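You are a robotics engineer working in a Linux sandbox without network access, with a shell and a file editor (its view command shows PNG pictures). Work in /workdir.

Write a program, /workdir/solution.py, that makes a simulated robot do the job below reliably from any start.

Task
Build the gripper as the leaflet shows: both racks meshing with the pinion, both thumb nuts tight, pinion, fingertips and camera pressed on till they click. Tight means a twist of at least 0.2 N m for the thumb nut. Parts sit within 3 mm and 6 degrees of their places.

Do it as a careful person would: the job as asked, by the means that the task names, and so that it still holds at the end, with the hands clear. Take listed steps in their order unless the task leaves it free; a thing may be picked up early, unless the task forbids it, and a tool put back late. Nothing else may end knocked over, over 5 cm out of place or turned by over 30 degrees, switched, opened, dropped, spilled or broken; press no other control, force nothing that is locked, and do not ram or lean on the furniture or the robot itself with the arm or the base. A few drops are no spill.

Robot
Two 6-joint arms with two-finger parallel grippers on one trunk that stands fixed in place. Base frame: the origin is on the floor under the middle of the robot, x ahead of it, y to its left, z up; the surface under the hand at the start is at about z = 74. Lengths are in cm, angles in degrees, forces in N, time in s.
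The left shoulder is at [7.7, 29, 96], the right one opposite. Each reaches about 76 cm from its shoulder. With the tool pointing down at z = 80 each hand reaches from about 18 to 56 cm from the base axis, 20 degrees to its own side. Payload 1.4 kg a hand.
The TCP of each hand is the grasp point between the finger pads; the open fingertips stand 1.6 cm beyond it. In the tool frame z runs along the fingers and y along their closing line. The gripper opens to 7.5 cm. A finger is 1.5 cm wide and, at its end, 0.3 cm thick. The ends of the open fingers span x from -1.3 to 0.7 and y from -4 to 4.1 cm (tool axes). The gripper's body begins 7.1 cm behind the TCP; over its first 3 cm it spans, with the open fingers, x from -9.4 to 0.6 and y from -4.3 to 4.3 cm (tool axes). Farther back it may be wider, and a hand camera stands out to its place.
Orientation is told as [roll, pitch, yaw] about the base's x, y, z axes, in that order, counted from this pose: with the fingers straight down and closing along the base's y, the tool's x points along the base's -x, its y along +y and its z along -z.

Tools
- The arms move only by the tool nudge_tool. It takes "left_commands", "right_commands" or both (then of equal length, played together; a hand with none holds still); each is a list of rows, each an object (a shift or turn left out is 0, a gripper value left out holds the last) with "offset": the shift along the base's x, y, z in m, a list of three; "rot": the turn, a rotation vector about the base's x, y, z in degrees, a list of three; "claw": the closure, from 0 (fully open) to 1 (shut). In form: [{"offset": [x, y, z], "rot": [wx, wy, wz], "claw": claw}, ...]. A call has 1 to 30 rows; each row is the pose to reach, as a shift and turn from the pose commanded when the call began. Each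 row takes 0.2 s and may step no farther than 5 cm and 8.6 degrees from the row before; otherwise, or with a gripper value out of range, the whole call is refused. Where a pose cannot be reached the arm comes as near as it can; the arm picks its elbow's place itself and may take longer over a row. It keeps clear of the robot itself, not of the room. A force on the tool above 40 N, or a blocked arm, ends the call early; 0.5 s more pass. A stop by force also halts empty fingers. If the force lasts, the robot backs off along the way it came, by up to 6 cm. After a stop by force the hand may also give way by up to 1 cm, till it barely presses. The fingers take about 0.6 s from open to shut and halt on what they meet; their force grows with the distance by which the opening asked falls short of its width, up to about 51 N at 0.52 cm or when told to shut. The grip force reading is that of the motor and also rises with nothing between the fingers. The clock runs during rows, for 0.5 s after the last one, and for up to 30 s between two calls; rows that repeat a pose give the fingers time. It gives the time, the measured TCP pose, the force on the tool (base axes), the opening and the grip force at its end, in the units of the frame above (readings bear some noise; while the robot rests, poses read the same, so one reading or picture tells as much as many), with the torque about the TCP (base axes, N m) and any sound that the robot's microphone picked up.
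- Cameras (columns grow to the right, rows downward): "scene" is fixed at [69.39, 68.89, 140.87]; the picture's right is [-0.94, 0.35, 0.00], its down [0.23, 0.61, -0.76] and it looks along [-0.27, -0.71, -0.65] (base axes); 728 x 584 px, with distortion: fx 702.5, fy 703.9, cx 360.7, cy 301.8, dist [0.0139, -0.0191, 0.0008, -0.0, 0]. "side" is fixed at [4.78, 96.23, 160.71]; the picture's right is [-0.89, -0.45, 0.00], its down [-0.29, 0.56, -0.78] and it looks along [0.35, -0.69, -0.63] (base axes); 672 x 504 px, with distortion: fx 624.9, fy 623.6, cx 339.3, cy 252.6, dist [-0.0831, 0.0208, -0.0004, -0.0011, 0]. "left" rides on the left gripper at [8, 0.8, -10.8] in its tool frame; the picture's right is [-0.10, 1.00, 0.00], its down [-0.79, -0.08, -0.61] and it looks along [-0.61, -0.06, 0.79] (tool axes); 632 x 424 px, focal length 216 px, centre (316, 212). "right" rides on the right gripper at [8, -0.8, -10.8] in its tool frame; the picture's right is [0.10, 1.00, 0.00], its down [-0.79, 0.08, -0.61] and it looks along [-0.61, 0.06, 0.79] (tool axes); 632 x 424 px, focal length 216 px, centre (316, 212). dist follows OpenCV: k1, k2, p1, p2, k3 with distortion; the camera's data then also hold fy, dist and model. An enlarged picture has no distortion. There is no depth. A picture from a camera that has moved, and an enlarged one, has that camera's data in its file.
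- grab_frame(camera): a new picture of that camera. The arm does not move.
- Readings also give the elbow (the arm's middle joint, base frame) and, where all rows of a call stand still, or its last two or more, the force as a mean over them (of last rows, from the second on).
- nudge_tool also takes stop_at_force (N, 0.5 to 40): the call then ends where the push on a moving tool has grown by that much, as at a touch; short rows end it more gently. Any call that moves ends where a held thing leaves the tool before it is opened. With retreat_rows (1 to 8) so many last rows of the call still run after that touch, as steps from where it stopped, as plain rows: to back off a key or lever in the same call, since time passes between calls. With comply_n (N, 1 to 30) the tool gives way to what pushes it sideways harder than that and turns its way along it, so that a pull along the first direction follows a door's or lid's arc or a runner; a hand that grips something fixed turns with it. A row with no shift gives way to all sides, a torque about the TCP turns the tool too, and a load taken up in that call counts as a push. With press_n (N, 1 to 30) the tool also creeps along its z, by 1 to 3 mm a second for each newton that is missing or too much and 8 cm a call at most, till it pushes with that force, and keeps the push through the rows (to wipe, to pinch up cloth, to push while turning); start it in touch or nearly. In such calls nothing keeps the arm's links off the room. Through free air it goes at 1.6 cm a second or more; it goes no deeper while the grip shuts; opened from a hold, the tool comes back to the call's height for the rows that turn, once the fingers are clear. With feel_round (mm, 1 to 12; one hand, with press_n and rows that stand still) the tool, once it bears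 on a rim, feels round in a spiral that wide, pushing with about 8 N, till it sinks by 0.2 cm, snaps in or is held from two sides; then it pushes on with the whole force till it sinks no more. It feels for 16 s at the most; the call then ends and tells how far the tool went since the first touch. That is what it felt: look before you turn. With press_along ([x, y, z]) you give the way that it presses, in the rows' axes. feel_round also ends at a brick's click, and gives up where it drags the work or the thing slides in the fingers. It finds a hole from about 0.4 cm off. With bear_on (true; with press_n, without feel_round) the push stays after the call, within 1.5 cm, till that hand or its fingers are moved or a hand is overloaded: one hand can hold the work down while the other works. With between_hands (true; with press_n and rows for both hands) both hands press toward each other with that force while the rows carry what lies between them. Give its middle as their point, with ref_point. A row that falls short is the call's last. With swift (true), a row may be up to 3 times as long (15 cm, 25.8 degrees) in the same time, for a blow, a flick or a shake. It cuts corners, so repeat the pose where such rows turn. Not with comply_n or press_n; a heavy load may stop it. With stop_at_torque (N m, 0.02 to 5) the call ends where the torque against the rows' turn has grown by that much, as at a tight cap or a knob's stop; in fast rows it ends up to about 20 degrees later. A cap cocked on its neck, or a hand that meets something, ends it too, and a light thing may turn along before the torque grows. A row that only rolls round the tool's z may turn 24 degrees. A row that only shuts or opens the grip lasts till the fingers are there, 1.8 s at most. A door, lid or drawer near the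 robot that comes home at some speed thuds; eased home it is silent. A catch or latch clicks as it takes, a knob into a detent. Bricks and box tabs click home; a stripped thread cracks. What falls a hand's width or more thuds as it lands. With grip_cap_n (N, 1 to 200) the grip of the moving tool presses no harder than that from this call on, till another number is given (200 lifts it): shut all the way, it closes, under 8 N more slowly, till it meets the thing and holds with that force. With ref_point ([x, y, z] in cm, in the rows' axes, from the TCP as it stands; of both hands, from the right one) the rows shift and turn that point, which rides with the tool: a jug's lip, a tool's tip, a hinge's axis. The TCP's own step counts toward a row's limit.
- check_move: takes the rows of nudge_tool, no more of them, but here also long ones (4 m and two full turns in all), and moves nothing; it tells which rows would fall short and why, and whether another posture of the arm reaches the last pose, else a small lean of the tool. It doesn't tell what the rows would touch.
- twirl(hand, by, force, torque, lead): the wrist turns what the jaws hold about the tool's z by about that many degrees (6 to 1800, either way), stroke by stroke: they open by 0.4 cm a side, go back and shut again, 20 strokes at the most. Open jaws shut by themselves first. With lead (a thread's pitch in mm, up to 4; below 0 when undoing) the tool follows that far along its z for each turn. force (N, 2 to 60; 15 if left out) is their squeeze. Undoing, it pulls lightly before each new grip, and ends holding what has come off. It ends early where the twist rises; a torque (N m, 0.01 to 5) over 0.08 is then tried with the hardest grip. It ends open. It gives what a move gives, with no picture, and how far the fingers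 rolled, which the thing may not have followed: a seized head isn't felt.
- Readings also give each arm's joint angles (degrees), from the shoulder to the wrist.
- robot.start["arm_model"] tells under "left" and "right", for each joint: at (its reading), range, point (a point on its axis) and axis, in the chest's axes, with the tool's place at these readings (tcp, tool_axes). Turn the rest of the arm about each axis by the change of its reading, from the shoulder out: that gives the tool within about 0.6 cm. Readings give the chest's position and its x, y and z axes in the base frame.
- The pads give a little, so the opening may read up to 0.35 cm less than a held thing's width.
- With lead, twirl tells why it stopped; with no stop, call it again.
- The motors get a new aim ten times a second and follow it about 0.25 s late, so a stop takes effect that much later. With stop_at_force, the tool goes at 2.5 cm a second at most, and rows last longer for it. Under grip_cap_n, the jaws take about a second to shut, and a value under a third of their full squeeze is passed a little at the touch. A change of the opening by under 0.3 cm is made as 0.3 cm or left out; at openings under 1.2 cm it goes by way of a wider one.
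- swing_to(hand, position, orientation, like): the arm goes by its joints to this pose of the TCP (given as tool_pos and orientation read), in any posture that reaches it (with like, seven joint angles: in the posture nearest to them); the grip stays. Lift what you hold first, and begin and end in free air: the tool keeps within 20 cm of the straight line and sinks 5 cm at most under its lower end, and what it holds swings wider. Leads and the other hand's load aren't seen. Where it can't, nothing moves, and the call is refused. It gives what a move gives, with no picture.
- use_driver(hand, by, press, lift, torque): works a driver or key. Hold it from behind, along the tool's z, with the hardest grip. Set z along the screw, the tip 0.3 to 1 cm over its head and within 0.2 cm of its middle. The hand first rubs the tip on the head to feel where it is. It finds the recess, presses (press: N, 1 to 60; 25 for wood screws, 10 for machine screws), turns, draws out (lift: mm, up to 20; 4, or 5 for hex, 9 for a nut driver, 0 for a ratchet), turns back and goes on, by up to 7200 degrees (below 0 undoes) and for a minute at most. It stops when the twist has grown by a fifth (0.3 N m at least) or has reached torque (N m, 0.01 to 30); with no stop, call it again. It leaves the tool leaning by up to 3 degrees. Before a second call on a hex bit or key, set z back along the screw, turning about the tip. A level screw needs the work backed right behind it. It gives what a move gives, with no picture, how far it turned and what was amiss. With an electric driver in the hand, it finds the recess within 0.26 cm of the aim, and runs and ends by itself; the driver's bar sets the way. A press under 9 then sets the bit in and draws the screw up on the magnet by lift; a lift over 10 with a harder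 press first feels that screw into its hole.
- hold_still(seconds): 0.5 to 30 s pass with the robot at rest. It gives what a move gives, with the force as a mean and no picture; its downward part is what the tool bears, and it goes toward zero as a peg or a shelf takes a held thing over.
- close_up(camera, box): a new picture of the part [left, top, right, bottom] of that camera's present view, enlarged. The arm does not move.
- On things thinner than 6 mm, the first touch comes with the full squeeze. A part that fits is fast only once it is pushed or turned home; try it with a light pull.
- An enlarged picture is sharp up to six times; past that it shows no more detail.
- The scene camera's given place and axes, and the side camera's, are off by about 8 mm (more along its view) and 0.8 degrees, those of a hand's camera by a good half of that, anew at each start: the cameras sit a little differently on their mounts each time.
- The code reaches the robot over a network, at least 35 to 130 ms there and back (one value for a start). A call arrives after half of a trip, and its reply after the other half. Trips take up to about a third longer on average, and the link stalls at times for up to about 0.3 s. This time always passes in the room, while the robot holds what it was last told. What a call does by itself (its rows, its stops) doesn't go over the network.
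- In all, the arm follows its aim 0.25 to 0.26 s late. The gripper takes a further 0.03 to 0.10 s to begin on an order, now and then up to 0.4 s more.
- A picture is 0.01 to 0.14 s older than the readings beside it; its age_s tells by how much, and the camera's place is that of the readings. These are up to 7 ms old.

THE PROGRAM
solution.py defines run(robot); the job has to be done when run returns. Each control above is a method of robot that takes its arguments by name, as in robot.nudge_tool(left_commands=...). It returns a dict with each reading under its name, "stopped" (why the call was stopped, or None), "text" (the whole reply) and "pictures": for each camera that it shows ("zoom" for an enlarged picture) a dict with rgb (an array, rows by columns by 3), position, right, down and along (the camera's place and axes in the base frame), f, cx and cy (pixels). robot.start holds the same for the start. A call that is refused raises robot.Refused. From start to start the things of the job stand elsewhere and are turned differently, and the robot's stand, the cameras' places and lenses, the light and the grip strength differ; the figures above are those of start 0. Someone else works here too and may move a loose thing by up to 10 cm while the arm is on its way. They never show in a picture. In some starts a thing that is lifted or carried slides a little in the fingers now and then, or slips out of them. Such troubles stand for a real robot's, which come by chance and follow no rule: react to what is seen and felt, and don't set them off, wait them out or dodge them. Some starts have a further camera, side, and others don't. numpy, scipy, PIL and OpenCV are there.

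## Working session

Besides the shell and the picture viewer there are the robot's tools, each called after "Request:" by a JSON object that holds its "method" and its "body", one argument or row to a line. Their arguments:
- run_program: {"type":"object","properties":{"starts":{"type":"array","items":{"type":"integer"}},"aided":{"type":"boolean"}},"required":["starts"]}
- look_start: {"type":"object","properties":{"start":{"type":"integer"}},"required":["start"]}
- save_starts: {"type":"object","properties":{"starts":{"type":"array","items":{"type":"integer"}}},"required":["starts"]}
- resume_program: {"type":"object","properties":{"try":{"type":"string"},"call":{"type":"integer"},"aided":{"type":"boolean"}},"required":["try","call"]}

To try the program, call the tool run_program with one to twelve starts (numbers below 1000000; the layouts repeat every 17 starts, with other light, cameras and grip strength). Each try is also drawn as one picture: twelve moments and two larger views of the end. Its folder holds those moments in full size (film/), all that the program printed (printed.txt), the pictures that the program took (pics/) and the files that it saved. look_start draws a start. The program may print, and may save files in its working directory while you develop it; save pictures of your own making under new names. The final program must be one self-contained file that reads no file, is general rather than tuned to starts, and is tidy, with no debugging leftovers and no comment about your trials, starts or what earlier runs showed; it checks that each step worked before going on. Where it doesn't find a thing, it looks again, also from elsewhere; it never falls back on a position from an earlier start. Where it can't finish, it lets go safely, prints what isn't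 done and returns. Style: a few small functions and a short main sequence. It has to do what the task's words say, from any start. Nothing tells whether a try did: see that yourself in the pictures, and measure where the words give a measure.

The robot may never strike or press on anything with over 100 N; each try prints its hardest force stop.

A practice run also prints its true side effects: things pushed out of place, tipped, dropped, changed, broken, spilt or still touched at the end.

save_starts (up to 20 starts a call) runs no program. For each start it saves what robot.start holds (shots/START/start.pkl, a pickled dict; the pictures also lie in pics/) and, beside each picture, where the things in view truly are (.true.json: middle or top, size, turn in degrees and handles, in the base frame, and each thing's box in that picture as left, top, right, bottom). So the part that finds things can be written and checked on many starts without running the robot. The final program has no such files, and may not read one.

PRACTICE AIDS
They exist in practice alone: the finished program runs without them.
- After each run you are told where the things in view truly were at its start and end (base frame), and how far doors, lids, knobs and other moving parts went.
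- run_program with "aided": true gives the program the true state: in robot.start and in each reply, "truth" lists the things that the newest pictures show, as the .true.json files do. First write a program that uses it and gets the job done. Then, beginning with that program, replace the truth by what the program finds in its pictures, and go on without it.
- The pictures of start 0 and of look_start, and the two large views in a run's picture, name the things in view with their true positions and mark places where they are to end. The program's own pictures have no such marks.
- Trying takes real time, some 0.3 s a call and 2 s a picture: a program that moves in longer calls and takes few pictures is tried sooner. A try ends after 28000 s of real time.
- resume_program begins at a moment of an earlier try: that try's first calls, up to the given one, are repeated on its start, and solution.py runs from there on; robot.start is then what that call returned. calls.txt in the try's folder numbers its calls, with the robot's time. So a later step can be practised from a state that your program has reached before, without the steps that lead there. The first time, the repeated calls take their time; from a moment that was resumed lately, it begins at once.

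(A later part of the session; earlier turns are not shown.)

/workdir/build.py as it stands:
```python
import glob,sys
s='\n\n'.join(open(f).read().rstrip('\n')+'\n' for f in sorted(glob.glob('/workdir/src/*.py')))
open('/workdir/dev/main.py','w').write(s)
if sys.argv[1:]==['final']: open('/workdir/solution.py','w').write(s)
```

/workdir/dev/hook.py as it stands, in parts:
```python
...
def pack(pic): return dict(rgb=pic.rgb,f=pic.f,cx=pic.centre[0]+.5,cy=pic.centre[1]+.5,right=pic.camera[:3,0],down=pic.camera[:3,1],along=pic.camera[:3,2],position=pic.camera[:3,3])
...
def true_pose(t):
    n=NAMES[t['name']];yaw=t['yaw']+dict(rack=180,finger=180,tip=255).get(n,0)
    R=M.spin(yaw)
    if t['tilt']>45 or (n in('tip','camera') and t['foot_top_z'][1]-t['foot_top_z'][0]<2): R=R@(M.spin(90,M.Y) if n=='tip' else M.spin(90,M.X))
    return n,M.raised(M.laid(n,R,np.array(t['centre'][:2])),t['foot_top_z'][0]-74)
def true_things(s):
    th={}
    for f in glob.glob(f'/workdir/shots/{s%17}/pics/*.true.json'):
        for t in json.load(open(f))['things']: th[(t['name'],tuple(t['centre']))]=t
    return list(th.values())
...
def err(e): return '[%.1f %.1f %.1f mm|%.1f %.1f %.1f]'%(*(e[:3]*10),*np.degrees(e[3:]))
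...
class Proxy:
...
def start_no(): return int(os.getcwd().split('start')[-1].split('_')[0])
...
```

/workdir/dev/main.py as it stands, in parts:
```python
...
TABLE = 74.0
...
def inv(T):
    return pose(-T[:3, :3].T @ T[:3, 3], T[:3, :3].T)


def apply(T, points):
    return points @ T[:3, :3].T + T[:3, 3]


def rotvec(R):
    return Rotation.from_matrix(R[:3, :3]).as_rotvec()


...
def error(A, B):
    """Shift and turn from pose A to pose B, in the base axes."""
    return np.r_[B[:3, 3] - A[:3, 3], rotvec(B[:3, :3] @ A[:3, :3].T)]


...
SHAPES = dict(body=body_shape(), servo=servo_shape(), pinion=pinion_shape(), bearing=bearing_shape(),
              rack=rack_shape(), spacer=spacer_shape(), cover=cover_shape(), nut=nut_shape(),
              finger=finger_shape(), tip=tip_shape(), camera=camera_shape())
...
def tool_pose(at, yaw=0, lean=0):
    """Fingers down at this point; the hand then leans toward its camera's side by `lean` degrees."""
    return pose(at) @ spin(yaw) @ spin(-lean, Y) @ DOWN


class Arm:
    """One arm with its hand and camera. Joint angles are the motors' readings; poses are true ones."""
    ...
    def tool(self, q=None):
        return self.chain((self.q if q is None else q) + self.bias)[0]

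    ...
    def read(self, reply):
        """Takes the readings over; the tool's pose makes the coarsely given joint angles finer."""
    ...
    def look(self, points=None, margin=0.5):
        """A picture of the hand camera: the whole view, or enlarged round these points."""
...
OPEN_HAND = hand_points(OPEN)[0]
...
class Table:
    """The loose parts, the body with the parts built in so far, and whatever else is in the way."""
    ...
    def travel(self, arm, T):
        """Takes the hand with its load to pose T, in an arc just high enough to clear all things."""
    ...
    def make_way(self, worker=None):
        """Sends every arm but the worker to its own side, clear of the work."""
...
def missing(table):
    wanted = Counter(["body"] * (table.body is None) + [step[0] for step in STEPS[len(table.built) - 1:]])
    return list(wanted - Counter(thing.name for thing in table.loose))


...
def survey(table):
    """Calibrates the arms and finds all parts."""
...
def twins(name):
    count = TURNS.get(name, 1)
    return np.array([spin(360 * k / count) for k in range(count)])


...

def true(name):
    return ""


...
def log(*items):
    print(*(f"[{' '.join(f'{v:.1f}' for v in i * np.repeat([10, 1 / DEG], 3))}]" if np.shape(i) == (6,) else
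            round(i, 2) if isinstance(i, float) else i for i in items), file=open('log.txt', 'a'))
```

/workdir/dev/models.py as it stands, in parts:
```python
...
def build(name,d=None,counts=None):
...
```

```bash
cd /workdir && python3 - <<'E'
p='/workdir/build.py'
open(p,'w').write('''import glob,sys,re
s='\\n\\n'.join(open(f).read().rstrip('\\n')+'\\n' for f in sorted(glob.glob('/workdir/src/*.py')))
dev=open('/workdir/dev/tail.txt').read()
open('/workdir/dev/main.py','w').write(s+dev)
if sys.argv[1:]==['final']:
    out=[l for l in s.split('\\n') if not re.match(r'\\s*(log|checkpoint)\\(',l) and not l.endswith('# dev')]
    open('/workdir/solution.py','w').write('\\n'.join(out))
''')
s=open('/workdir/src/g_job.py').read()
a=s.index('def true(name)')
open('/workdir/dev/tail.txt','w').write('\n\n'+s[a:])
open('/workdir/src/g_job.py','w').write(s[:a].rstrip()+'\n')
E
python3 build.py; cat > solution.py <<'E'
import sys; sys.path.insert(0,'/workdir/dev')
from hook import *
from main import *
def run(robot):
    t0=time.time();robot=Proxy(robot);tb=Table([Arm(robot,h) for h in('left','right')])
    survey(tb)
    tr=[true_pose(t) for t in true_things(start_no())]
    c=[t for t in tb.loose if t.name=='cover'][0];Tc=[T for n,T in tr if n=='cover'][0]
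    D=min((c.T@w@inv(Tc) for w in twins('cover')),key=lambda D:abs(rotvec(D)[2]));bad=[]
    for t in tb.loose:
        n,T=min(tr,key=lambda x:np.linalg.norm(apply(D@x[1],SHAPES[x[0]].middle)-t.middle))
        e=min((error(D@T@w,t.T) for w in twins(n)),key=lambda e:np.linalg.norm(e[3:]));log(t.name,n,e)
        if n!=t.name or np.linalg.norm(e[:3])>1.2 or np.linalg.norm(e[3:])>.2: bad.append((t.name,n,err(e)))
    print('missing',missing(tb),len(tb.loose),'bad',bad,'real %.0f'%(time.time()-t0),'cpu %.0f'%time.process_time())
    if start_no()%17==7:
        L,R=tb.arms;tb.make_way();out=[]
        for k,(yaw,gap) in enumerate(((0,7.5),(0,3),(90,3))):
            L.opening=gap;tb.travel(L,tool_pose([42,12,TABLE+14],yaw,0));tb.travel(R,tool_pose([42,-22,TABLE+16],90,50))
            p=R.look(apply(L.tool(),OPEN_HAND),1);out.append((pack(p),L.tool(),L.gap))
        pickle.dump(out,open('/workdir/data/hand.pkl','wb'))
E
```

```text
(no output)
```

Request:
{"method": "run_program", "body": {
  "starts": [7,8,16,1,2,11,14,10]
}}

```text
start 7: the program ran to its end; ended at 480 s after 161 calls; force stops 0; side effects: none; picture: runs/034_start7/film.png
truly, at the start (base frame, cm): gripper body middle [39.0, 20.5, 77.8], turned 119.0 degrees; servo middle [28.2, 40.9, 76.2], turned 92.0 degrees; ball bearing middle [27.2, 31.7, 75.5], turned -65.0 degrees; cover plate middle [36.2, 6.9, 75.7], turned -2.0 degrees; gear rack middle [46.7, 39.1, 76.4], turned 62.0 degrees; black spacer middle [38.5, 45.3, 75.1], turned -174.0 degrees; gripper finger middle [54.9, 15.6, 77.0], turned -87.0 degrees; gear rack middle [56.4, 37.1, 76.4], turned -87.0 degrees; black spacer middle [49.8, 23.1, 75.1], turned -166.0 degrees; gripper finger middle [57.1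, -8.0, 77.0], turned -55.0 degrees; brass pinion middle [40.1, 53.4, 74.9], turned 79.0 degrees; thumb nut middle [23.3, 23.2, 74.6], turned -121.0 degrees; rubber fingertip middle [39.9, -11.5, 74.7], turned -160.0 degrees; thumb nut middle [21.5, 18.0, 74.6], turned 17.0 degrees; rubber fingertip middle [31.5, -7.1, 74.7], turned -28.0 degrees; wrist camera middle [46.1, 31.9, 74.8], turned 101.0 degrees
truly, at the end (base frame, cm): gripper body middle [39.0, 20.5, 77.8], turned 119.0 degrees; servo middle [28.2, 40.9, 76.2], turned 92.0 degrees; ball bearing middle [27.2, 31.7, 75.5], turned -65.0 degrees; cover plate middle [36.2, 6.9, 75.7], turned -2.0 degrees; gear rack middle [46.7, 39.1, 76.4], turned 62.0 degrees; black spacer middle [38.5, 45.3, 75.1], turned -174.0 degrees; gripper finger middle [54.9, 15.6, 77.0], turned -87.0 degrees; gear rack middle [56.4, 37.1, 76.4], turned -87.0 degrees; black spacer middle [49.8, 23.1, 75.1], turned -166.0 degrees; gripper finger middle [57.1, -8.0, 77.0], turned -55.0 degrees; brass pinion middle [40.1, 53.4, 74.9], turned 79.0 degrees; thumb nut middle [23.3, 23.2, 74.6], turned -121.0 degrees; rubber fingertip middle [39.9, -11.5, 74.7], turned -160.0 degrees; thumb nut middle [21.5, 18.0, 74.6], turned 17.0 degrees; rubber fingertip middle [31.5, -7.1, 74.7], turned -28.0 degrees; wrist camera middle [46.1, 31.9, 74.8], turned 101.0 degrees
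missing ['pinion'] 17 bad [('rack', 'finger', '[115.9 -221.5 3.7 mm|1.8 -2.0 152.1]')] real 325 cpu 76

start 8: the program ran to its end; ended at 276 s after 111 calls; force stops 0; side effects: none; picture: runs/034_start8/film.png
truly, at the start (base frame, cm): gripper body middle [37.3, 6.3, 77.8], turned 4.0 degrees; servo middle [27.2, 42.0, 76.2], turned -148.0 degrees; ball bearing middle [36.4, 27.1, 75.5], turned -89.0 degrees; cover plate middle [34.9, -5.3, 75.7], turned -28.0 degrees; gear rack middle [44.6, 34.1, 76.4], turned 119.0 degrees; black spacer middle [43.9, 28.3, 75.1], turned 85.0 degrees; gripper finger middle [49.1, 19.6, 77.0], turned 173.0 degrees; gear rack middle [30.6, 17.2, 76.4], turned -115.0 degrees; black spacer middle [59.5, 41.2, 75.1], turned 173.0 degrees; gripper finger middle [31.1, -16.3, 77.0], turned -160.0 degrees; brass pinion middle [44.2, 20.6, 74.9], turned -44.0 degrees; thumb nut middle [49.9, -26.1, 74.6], turned 84.0 degrees; rubber fingertip middle [34.8, -27.2, 74.7], turned -103.0 degrees; thumb nut middle [53.1, -8.0, 74.6], turned 50.0 degrees; rubber fingertip middle [47.8, -13.4, 74.7], turned 111.0 degrees; wrist camera middle [38.6, 17.4, 74.8], turned 110.0 degrees
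truly, at the end (base frame, cm): gripper body middle [37.3, 6.3, 77.8], turned 4.0 degrees; servo middle [27.2, 42.0, 76.2], turned -148.0 degrees; ball bearing middle [36.4, 27.1, 75.5], turned -89.0 degrees; cover plate middle [34.9, -5.3, 75.7], turned -28.0 degrees; gear rack middle [44.6, 34.1, 76.4], turned 119.0 degrees; black spacer middle [43.9, 28.3, 75.1], turned 85.0 degrees; gripper finger middle [49.1, 19.6, 77.0], turned 173.0 degrees; gear rack middle [30.6, 17.2, 76.4], turned -115.0 degrees; black spacer middle [59.5, 41.2, 75.1], turned 173.0 degrees; gripper finger middle [31.1, -16.3, 77.0], turned -160.0 degrees; brass pinion middle [44.2, 20.6, 74.9], turned -44.0 degrees; thumb nut middle [49.9, -26.1, 74.6], turned 84.0 degrees; rubber fingertip middle [34.8, -27.2, 74.7], turned -103.0 degrees; thumb nut middle [53.1, -8.0, 74.6], turned 50.0 degrees; rubber fingertip middle [47.8, -13.4, 74.7], turned 111.0 degrees; wrist camera middle [38.6, 17.4, 74.8], turned 110.0 degrees
missing [] 17 bad [('rack', 'nut', '[223.6 -99.4 0.3 mm|0.3 -2.2 -4.2]')] real 241 cpu 55

start 16: the program ran to its end; ended at 245 s after 99 calls; force stops 0; side effects: none; picture: runs/034_start16/film.png
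truly, at the start (base frame, cm): gripper body middle [39.9, 4.9, 77.8], turned 7.0 degrees; servo middle [52.8, 12.6, 76.2], turned -10.0 degrees; ball bearing middle [21.1, 10.5, 75.5], turned -73.0 degrees; cover plate middle [43.7, -9.4, 75.7], turned -13.0 degrees; gear rack middle [32.1, 29.3, 76.4], turned -52.0 degrees; black spacer middle [48.8, 27.4, 75.1], turned 114.0 degrees; gripper finger middle [37.0, -39.6, 77.0], turned 16.0 degrees; gear rack middle [41.5, 15.8, 76.4], turned -122.0 degrees; black spacer middle [58.3, 35.4, 75.1], turned 132.0 degrees; gripper finger middle [27.6, -4.8, 77.0], turned 115.0 degrees; brass pinion middle [53.2, 6.2, 74.9], turned -73.0 degrees; thumb nut middle [21.5, 16.1, 74.6], turned -28.0 degrees; rubber fingertip middle [28.9, 14.6, 74.7], turned 94.0 degrees; thumb nut middle [34.2, 13.4, 74.6], turned 71.0 degrees; rubber fingertip middle [48.1, -30.7, 74.7], turned 129.0 degrees; wrist camera middle [42.0, 23.7, 74.8], turned -105.0 degrees
truly, at the end (base frame, cm): gripper body middle [39.9, 4.9, 77.8], turned 7.0 degrees; servo middle [52.8, 12.6, 76.2], turned -10.0 degrees; ball bearing middle [21.1, 10.5, 75.5], turned -73.0 degrees; cover plate middle [43.7, -9.4, 75.7], turned -13.0 degrees; gear rack middle [32.1, 29.3, 76.4], turned -52.0 degrees; black spacer middle [48.8, 27.4, 75.1], turned 114.0 degrees; gripper finger middle [37.0, -39.6, 77.0], turned 16.0 degrees; gear rack middle [41.5, 15.8, 76.4], turned -122.0 degrees; black spacer middle [58.3, 35.4, 75.1], turned 132.0 degrees; gripper finger middle [27.6, -4.8, 77.0], turned 115.0 degrees; brass pinion middle [53.2, 6.2, 74.9], turned -73.0 degrees; thumb nut middle [21.5, 16.1, 74.6], turned -28.0 degrees; rubber fingertip middle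 [28.9, 14.6, 74.7], turned 94.0 degrees; thumb nut middle [34.2, 13.4, 74.6], turned 71.0 degrees; rubber fingertip middle [48.1, -30.7, 74.7], turned 129.0 degrees; wrist camera middle [42.0, 23.7, 74.8], turned -105.0 degrees
missing [] 16 bad [] real 204 cpu 40

start 1: the program ran to its end; ended at 424 s after 154 calls; force stops 0; side effects: none; picture: runs/034_start1/film.png
truly, at the start (base frame, cm): gripper body middle [42.8, 17.0, 77.8], turned -23.0 degrees; servo middle [57.5, 26.6, 76.2], turned -172.0 degrees; ball bearing middle [39.0, 35.4, 75.5], turned -63.0 degrees; cover plate middle [44.3, 2.2, 75.7], turned 10.0 degrees; gear rack middle [52.0, 33.6, 76.4], turned -144.0 degrees; black spacer middle [31.4, 4.0, 75.1], turned -82.0 degrees; gripper finger middle [50.6, -13.6, 77.0], turned -89.0 degrees; gear rack middle [27.7, 25.5, 76.4], turned -65.0 degrees; black spacer middle [53.9, 45.4, 75.1], turned -179.0 degrees; gripper finger middle [56.6, 11.3, 77.0], turned -57.0 degrees; brass pinion middle [49.5, 42.4, 74.9], turned -126.0 degrees; thumb nut middle [51.6, -8.4, 74.6], turned 66.0 degrees; rubber fingertip middle [40.1, -6.1, 74.7], turned -31.0 degrees; thumb nut middle [32.1, 18.8, 74.6], turned 87.0 degrees; rubber fingertip middle [62.5, -4.7, 74.7], turned -56.0 degrees; wrist camera middle [58.5, 35.1, 74.8], turned 56.0 degrees
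truly, at the end (base frame, cm): gripper body middle [42.8, 17.0, 77.8], turned -23.0 degrees; servo middle [57.5, 26.6, 76.2], turned -172.0 degrees; ball bearing middle [39.0, 35.4, 75.5], turned -63.0 degrees; cover plate middle [44.3, 2.2, 75.7], turned 10.0 degrees; gear rack middle [52.0, 33.6, 76.4], turned -144.0 degrees; black spacer middle [31.4, 4.0, 75.1], turned -82.0 degrees; gripper finger middle [50.6, -13.6, 77.0], turned -89.0 degrees; gear rack middle [27.7, 25.5, 76.4], turned -65.0 degrees; black spacer middle [53.9, 45.4, 75.1], turned -179.0 degrees; gripper finger middle [56.6, 11.3, 77.0], turned -57.0 degrees; brass pinion middle [49.5, 42.4, 74.9], turned -126.0 degrees; thumb nut middle [51.6, -8.4, 74.6], turned 66.0 degrees; rubber fingertip middle [40.1, -6.1, 74.7], turned -31.0 degrees; thumb nut middle [32.1, 18.8, 74.6], turned 87.0 degrees; rubber fingertip middle [62.5, -4.7, 74.7], turned -56.0 degrees; wrist camera middle [58.5, 35.1, 74.8], turned 56.0 degrees
missing ['pinion'] 17 bad [] real 340 cpu 83

start 2: the program ran to its end; ended at 242 s after 98 calls; force stops 0; side effects: none; picture: runs/034_start2/film.png
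truly, at the start (base frame, cm): gripper body middle [42.4, 6.4, 77.8], turned 95.0 degrees; servo middle [19.2, 18.3, 76.2], turned -134.0 degrees; ball bearing middle [31.4, 20.1, 75.5], turned -87.0 degrees; cover plate middle [37.6, -13.4, 75.7], turned 21.0 degrees; gear rack middle [37.7, 26.6, 76.4], turned -72.0 degrees; black spacer middle [22.4, -8.3, 75.1], turned -41.0 degrees; gripper finger middle [28.2, 4.6, 77.0], turned -169.0 degrees; gear rack middle [27.2, 15.8, 76.4], turned -179.0 degrees; black spacer middle [44.2, 32.2, 75.1], turned -70.0 degrees; gripper finger middle [35.1, -30.2, 77.0], turned 83.0 degrees; brass pinion middle [37.1, 16.9, 74.9], turned 140.0 degrees; thumb nut middle [22.5, 8.3, 74.6], turned 122.0 degrees; rubber fingertip middle [51.4, -12.7, 74.7], turned -119.0 degrees; thumb nut middle [28.3, -1.3, 74.6], turned -4.0 degrees; rubber fingertip middle [17.6, -4.4, 74.7], turned -50.0 degrees; wrist camera middle [50.6, -4.8, 74.8], turned -73.0 degrees
truly, at the end (base frame, cm): gripper body middle [42.4, 6.4, 77.8], turned 95.0 degrees; servo middle [19.2, 18.3, 76.2], turned -134.0 degrees; ball bearing middle [31.4, 20.1, 75.5], turned -87.0 degrees; cover plate middle [37.6, -13.4, 75.7], turned 21.0 degrees; gear rack middle [37.7, 26.6, 76.4], turned -72.0 degrees; black spacer middle [22.4, -8.3, 75.1], turned -41.0 degrees; gripper finger middle [28.2, 4.6, 77.0], turned -169.0 degrees; gear rack middle [27.2, 15.8, 76.4], turned -179.0 degrees; black spacer middle [44.2, 32.2, 75.1], turned -70.0 degrees; gripper finger middle [35.1, -30.2, 77.0], turned 83.0 degrees; brass pinion middle [37.1, 16.9, 74.9], turned 140.0 degrees; thumb nut middle [22.5, 8.3, 74.6], turned 122.0 degrees; rubber fingertip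 middle [51.4, -12.7, 74.7], turned -119.0 degrees; thumb nut middle [28.3, -1.3, 74.6], turned -4.0 degrees; rubber fingertip middle [17.6, -4.4, 74.7], turned -50.0 degrees; wrist camera middle [50.6, -4.8, 74.8], turned -73.0 degrees
missing [] 16 bad [] real 194 cpu 39

start 11: the program ran to its end; ended at 328 s after 121 calls; force stops 0; side effects: none; picture: runs/034_start11/film.png
truly, at the start (base frame, cm): gripper body middle [60.9, 4.2, 77.8], turned 1.0 degrees; servo middle [67.4, -5.6, 76.2], turned -29.0 degrees; ball bearing middle [50.0, 13.0, 75.5], turned -61.0 degrees; cover plate middle [52.6, -15.1, 75.7], turned 35.0 degrees; gear rack middle [35.8, 13.9, 76.4], turned 40.0 degrees; black spacer middle [50.0, 17.9, 75.1], turned 148.0 degrees; gripper finger middle [40.7, -35.9, 77.0], turned -144.0 degrees; gear rack middle [52.0, 30.3, 76.4], turned 16.0 degrees; black spacer middle [36.7, 26.6, 75.1], turned 67.0 degrees; gripper finger middle [67.4, -24.3, 77.0], turned -116.0 degrees; brass pinion middle [45.4, 7.3, 74.9], turned 170.0 degrees; thumb nut middle [62.9, -41.4, 74.6], turned 105.0 degrees; rubber fingertip middle [45.0, -28.4, 74.7], turned -149.0 degrees; thumb nut middle [32.3, -15.3, 74.6], turned 88.0 degrees; rubber fingertip middle [48.3, 2.4, 74.7], turned -108.0 degrees; wrist camera middle [40.4, -9.9, 74.8], turned -3.0 degrees
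truly, at the end (base frame, cm): gripper body middle [60.9, 4.2, 77.8], turned 1.0 degrees; servo middle [67.4, -5.6, 76.2], turned -29.0 degrees; ball bearing middle [50.0, 13.0, 75.5], turned -61.0 degrees; cover plate middle [52.6, -15.1, 75.7], turned 35.0 degrees; gear rack middle [35.8, 13.9, 76.4], turned 40.0 degrees; black spacer middle [50.0, 17.9, 75.1], turned 148.0 degrees; gripper finger middle [40.7, -35.9, 77.0], turned -144.0 degrees; gear rack middle [52.0, 30.3, 76.4], turned 16.0 degrees; black spacer middle [36.7, 26.6, 75.1], turned 67.0 degrees; gripper finger middle [67.4, -24.3, 77.0], turned -116.0 degrees; brass pinion middle [45.4, 7.3, 74.9], turned 170.0 degrees; thumb nut middle [62.9, -41.4, 74.6], turned 105.0 degrees; rubber fingertip middle [45.0, -28.4, 74.7], turned -149.0 degrees; thumb nut middle [32.3, -15.3, 74.6], turned 88.0 degrees; rubber fingertip middle [48.3, 2.4, 74.7], turned -108.0 degrees; wrist camera middle [40.4, -9.9, 74.8], turned -3.0 degrees
missing ['pinion'] 16 bad [('cover', 'body', '[136.1 78.3 27.1 mm|3.1 3.8 83.3]')] real 256 cpu 53

start 14: the program ran to its end; ended at 275 s after 105 calls; force stops 0; side effects: none; picture: runs/034_start14/film.png
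truly, at the start (base frame, cm): gripper body middle [49.6, 21.1, 77.8], turned -97.0 degrees; servo middle [62.0, 17.7, 76.2], turned 172.0 degrees; ball bearing middle [33.5, 28.3, 75.5], turned -87.0 degrees; cover plate middle [48.7, 8.9, 75.7], turned -1.0 degrees; gear rack middle [58.6, 39.6, 76.4], turned -168.0 degrees; black spacer middle [47.3, 52.2, 75.1], turned 34.0 degrees; gripper finger middle [67.8, -8.8, 77.0], turned 169.0 degrees; gear rack middle [36.4, 43.5, 76.4], turned 22.0 degrees; black spacer middle [36.5, 34.2, 75.1], turned 104.0 degrees; gripper finger middle [55.8, -2.8, 77.0], turned -23.0 degrees; brass pinion middle [41.3, 23.4, 74.9], turned -145.0 degrees; thumb nut middle [32.2, 15.4, 74.6], turned -11.0 degrees; rubber fingertip middle [62.9, 1.7, 74.7], turned -107.0 degrees; thumb nut middle [59.7, 27.3, 74.6], turned -57.0 degrees; rubber fingertip middle [43.6, -15.6, 74.7], turned -33.0 degrees; wrist camera middle [43.1, 47.9, 74.8], turned 57.0 degrees
truly, at the end (base frame, cm): gripper body middle [49.6, 21.1, 77.8], turned -97.0 degrees; servo middle [62.0, 17.7, 76.2], turned 172.0 degrees; ball bearing middle [33.5, 28.3, 75.5], turned -87.0 degrees; cover plate middle [48.7, 8.9, 75.7], turned -1.0 degrees; gear rack middle [58.6, 39.6, 76.4], turned -168.0 degrees; black spacer middle [47.3, 52.2, 75.1], turned 34.0 degrees; gripper finger middle [67.8, -8.8, 77.0], turned 169.0 degrees; gear rack middle [36.4, 43.5, 76.4], turned 22.0 degrees; black spacer middle [36.5, 34.2, 75.1], turned 104.0 degrees; gripper finger middle [55.8, -2.8, 77.0], turned -23.0 degrees; brass pinion middle [41.3, 23.4, 74.9], turned -145.0 degrees; thumb nut middle [32.2, 15.4, 74.6], turned -11.0 degrees; rubber fingertip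 middle [62.9, 1.7, 74.7], turned -107.0 degrees; thumb nut middle [59.7, 27.3, 74.6], turned -57.0 degrees; rubber fingertip middle [43.6, -15.6, 74.7], turned -33.0 degrees; wrist camera middle [43.1, 47.9, 74.8], turned 57.0 degrees
missing [] 16 bad [] real 219 cpu 43

start 10: the program ran to its end; ended at 294 s after 113 calls; force stops 0; side effects: none; picture: runs/034_start10/film.png
truly, at the start (base frame, cm): gripper body middle [32.2, 25.4, 77.8], turned -71.0 degrees; servo middle [50.2, 50.8, 76.2], turned -139.0 degrees; ball bearing middle [22.8, 31.1, 75.5], turned -110.0 degrees; cover plate middle [40.3, 3.6, 75.7], turned 6.0 degrees; gear rack middle [28.6, 49.4, 76.4], turned 83.0 degrees; black spacer middle [24.1, 57.7, 75.1], turned -144.0 degrees; gripper finger middle [57.6, 2.7, 77.0], turned -30.0 degrees; gear rack middle [48.4, 31.2, 76.4], turned 40.0 degrees; black spacer middle [17.5, 16.0, 75.1], turned -112.0 degrees; gripper finger middle [29.5, 4.5, 77.0], turned 173.0 degrees; brass pinion middle [22.4, 11.6, 74.9], turned 79.0 degrees; thumb nut middle [38.7, 14.8, 74.6], turned 175.0 degrees; rubber fingertip middle [20.3, -1.3, 74.7], turned 109.0 degrees; thumb nut middle [55.1, -2.6, 74.6], turned 112.0 degrees; rubber fingertip middle [24.6, -4.1, 74.7], turned -149.0 degrees; wrist camera middle [46.1, 41.3, 74.8], turned 98.0 degrees
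truly, at the end (base frame, cm): gripper body middle [32.2, 25.4, 77.8], turned -71.0 degrees; servo middle [50.2, 50.8, 76.2], turned -139.0 degrees; ball bearing middle [22.8, 31.1, 75.5], turned -110.0 degrees; cover plate middle [40.3, 3.6, 75.7], turned 6.0 degrees; gear rack middle [28.6, 49.4, 76.4], turned 83.0 degrees; black spacer middle [24.1, 57.7, 75.1], turned -144.0 degrees; gripper finger middle [57.6, 2.7, 77.0], turned -30.0 degrees; gear rack middle [48.4, 31.2, 76.4], turned 40.0 degrees; black spacer middle [17.5, 16.0, 75.1], turned -112.0 degrees; gripper finger middle [29.5, 4.5, 77.0], turned 173.0 degrees; brass pinion middle [22.4, 11.6, 74.9], turned 79.0 degrees; thumb nut middle [38.7, 14.8, 74.6], turned 175.0 degrees; rubber fingertip middle [20.3, -1.3, 74.7], turned 109.0 degrees; thumb nut middle [55.1, -2.6, 74.6], turned 112.0 degrees; rubber fingertip middle [24.6, -4.1, 74.7], turned -149.0 degrees; wrist camera middle [46.1, 41.3, 74.8], turned 98.0 degrees
missing ['pinion'] 15 bad [] real 245 cpu 49
```

```bash
cd /workdir/runs; grep -v calibrate 034_start11/log.txt | cut -c1-120 | head -48; grep identify 034_start8/log.txt | tail -12;  grep -h -c travel 034_*/log.txt; grep identify 034_start7/log.txt | tail -22
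```

```text
identify [ 40.8 -37.   74.8] 3.85 [('finger', 13.7), ('finger', 13.7)]
identify [ 62.8 -42.5  74.8] 3.1 [('nut', 5.7)]
identify [ 44.8 -29.4  74.8] 2.77 [('tip', 4.9), ('tip', 4.2)]
identify [ 45.  -29.2  74.5] 2.77 [('tip', 5.0), ('tip', 4.4)]
identify [ 45.  -29.1  74.6] 2.77 [('tip', 5.5), ('tip', 4.3)]
identify [ 67.5 -25.3  74.8] 4.13 [('finger', 13.5), ('finger', 12.0)]
identify [ 32.1 -15.7  74.8] 2.96 [('nut', 5.5)]
identify [ 40.7 -10.4  74.8] 3.14 [('camera', 7.5), ('camera', 7.5)]
identify [67.3 -6.3 74.8] 3.87 [('servo', 8.0), ('servo', 8.0)]
identify [48.6  1.7 74.8] 2.9 [('tip', 5.2), ('tip', 5.2)]
identify [48.5  1.5 74.5] 2.9 [('tip', 6.1), ('tip', 6.1)]
identify [63.2  4.  74.8] 8.64 [('body', 25.6), ('body', 17.7)]
identify [71.7  8.4 74.8] 2.43 [('rack', 1.2), ('rack', 1.1)]
identify [71.7  8.4 74.8] 2.43 [('rack', 0.6), ('finger', 0.5)]
identify [45.6  6.9 74.8] 2.95 [('pinion', 1.4), ('tip', -0.1)]
identify [45.6  6.9 74.8] 2.95 [('pinion', 1.4), ('spacer', 0.2)]
identify [50.3 12.3 74.8] 2.99 [('bearing', 7.0), ('nut', 0.4)]
identify [35.8 13.6 74.8] 5.3 [('rack', 16.4), ('rack', 16.4)]
identify [50.1 17.3 74.8] 2.13 [('spacer', 3.9)]
identify [36.8 26.2 74.8] 1.85 [('spacer', 3.7)]
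identify [52.2 30.1 74.8] 5.35 [('rack', 10.1), ('camera', 0.9)]
identify [ 69.  -14.2  74.8] 2.25 [('cover', 1.6), ('rack', 1.4)]
identify [ 69.  -14.2  74.8] 2.25 [('rack', 1.2), ('rack', 1.2)]
identify [71.8 11.1 74.8] 2.43 [('cover', 4.8), ('rack', 0.8)]
cover cover [0.0 0.0 0.0 0.0 0.0 0.0]
finger finger [-0.5 -2.2 -2.3 -0.4 0.4 -0.1]
nut nut [-3.1 -5.6 1.3 -0.0 0.3 3.8]
tip tip [-1.6 -2.7 -2.1 -0.1 0.3 -3.0]
finger finger [1.9 -2.3 -1.0 -0.0 -0.3 -0.8]
nut nut [1.5 1.2 3.4 0.2 0.4 1.0]
camera camera [2.1 -1.2 -0.3 0.2 0.1 -0.7]
servo servo [3.8 -0.9 -3.8 0.0 -0.2 0.0]
tip tip [2.7 -1.2 0.3 0.3 0.4 -2.7]
body body [4.2 -1.2 1.8 0.5 0.0 -0.5]
bearing bearing [1.2 2.3 -2.8 0.2 0.5 1.4]
rack rack [1.7 0.6 -2.5 0.6 -0.0 0.1]
spacer spacer [3.2 2.5 -3.8 0.5 -0.4 0.9]
spacer spacer [1.3 2.8 -3.4 0.7 -0.2 7.3]
rack rack [1.3 3.9 -3.9 0.7 0.3 0.1]
cover body [136.1 78.3 27.1 3.1 3.8 83.3]
identify [38.8 16.5 74.8] 3.22 [('camera', 5.6), ('camera', 5.6)]
identify [30.9 16.4 74.8] 5.13 [('rack', 9.9), ('rack', 9.9)]
identify [49.8 18.7 74.8] 4.05 [('finger', 14.0), ('finger', 14.0)]
identify [44.5 19.8 74.8] 2.86 [('pinion', 6.0), ('spacer', 0.2)]
identify [36.7 26.7 74.8] 3.43 [('bearing', 5.9), ('nut', 1.2)]
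identify [44.8 27.5 74.8] 2.06 [('spacer', 4.0), ('rack', 1.5)]
identify [70.8 28.9 74.8] 4.4 []
identify [70.8 28.9 74.8] 4.4 [('spacer', 0.1), ('camera', 0.1)]
identify [45.5 33.3 74.8] 5.04 [('rack', 16.2), ('rack', 16.2)]
identify [60.6 40.  74.8] 2.55 [('spacer', 3.4)]
identify [28.2 41.8 74.8] 4.04 [('servo', 10.6), ('servo', 9.1)]
identify [28.1 41.9 75.9] 4.04 [('servo', 11.5), ('servo', 9.3)]
0
0
0
0
0
0
0
0
identify [45.7 32.7 74.8] 3.19 [('camera', 5.8), ('camera', 2.9)]
identify [26.8 32.2 74.8] 2.98 [('bearing', 6.2), ('nut', 1.9)]
identify [57.  37.9 74.8] 5.14 [('rack', 17.3), ('rack', 17.3)]
identify [47.2 39.9 74.8] 5.3 [('rack', 11.7), ('rack', 3.1)]
identify [28.1 41.5 74.8] 4.51 [('servo', 9.0), ('servo', 8.1)]
identify [28.1 41.9 75.8] 4.51 [('servo', 11.5), ('servo', 9.8)]
identify [38.4 46.3 74.8] 2.13 [('spacer', 3.6)]
identify [39.8 54.5 74.8] 3.06 [('pinion', 0.9)]
identify [39.8 54.5 74.8] 3.06 [('pinion', 1.2)]
identify [ 71.3 -10.5  74.8] 3.58 []
identify [ 71.3 -10.5  74.8] 3.58 [('rack', 0.3), ('bearing', 0.0)]
identify [29.   7.8 74.8] 3.75 [('tip', 0.6), ('tip', 0.4)]
identify [29.   7.8 74.8] 3.75 [('rack', 0.5)]
identify [29.8 11.2 74.8] 1.87 [('rack', 1.1), ('tip', 0.1)]
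identify [29.8 11.2 74.8] 1.87 [('camera', 0.6), ('camera', 0.5)]
identify [ 69.3 -24.7  74.8] 1.87 [('finger', 0.3), ('finger', 0.2)]
identify [ 69.3 -24.7  74.8] 1.87 [('rack', 0.2), ('camera', -0.0)]
identify [39.9 25.6 74.8] 2.81 [('body', 2.3), ('camera', 0.0)]
identify [21.4 24.6 74.8] 2.59 [('spacer', 0.0)]
identify [21.4 24.6 74.8] 2.59 []
identify [33.4 27.4 74.8] 2.14 []
identify [33.4 27.4 74.8] 2.14 []
```

```bash
cd /workdir && ls && wc -l src/*.py dev/*.py
```

```text
build.py
data
dev
leaflet.png
m.png
pics
runs
shots
solution.py
src
start0
   263 src/a_geo.py
   187 src/b_vis.py
   259 src/c_arm.py
   141 src/d_world.py
   232 src/e_find.py
   171 src/f_plan.py
   203 src/g_job.py
    14 dev/a1.py
    10 dev/a2.py
    12 dev/a3.py
     8 dev/a4.py
    20 dev/a5.py
    14 dev/a6.py
    50 dev/bundle.py
    18 dev/cal.py
    24 dev/cal2.py
    14 dev/cal3.py
   137 dev/hook.py
    30 dev/jawfit.py
    68 dev/kin.py
  1481 dev/main.py
    78 dev/models.py
     6 dev/p1.py
    19 dev/p10.py
    22 dev/p11.py
    22 dev/p12.py
    17 dev/p2.py
    24 dev/p3.py
    16 dev/p4.py
    12 dev/p5.py
    40 dev/p6.py
    19 dev/p7.py
    16 dev/p8.py
    34 dev/p9.py
    20 dev/plot.py
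    11 dev/show.py
    22 dev/t_plan.py
    21 dev/t_plan2.py
    16 dev/t_plan3.py
    13 dev/topview.py
   127 dev/vis.py
  3911 total
```

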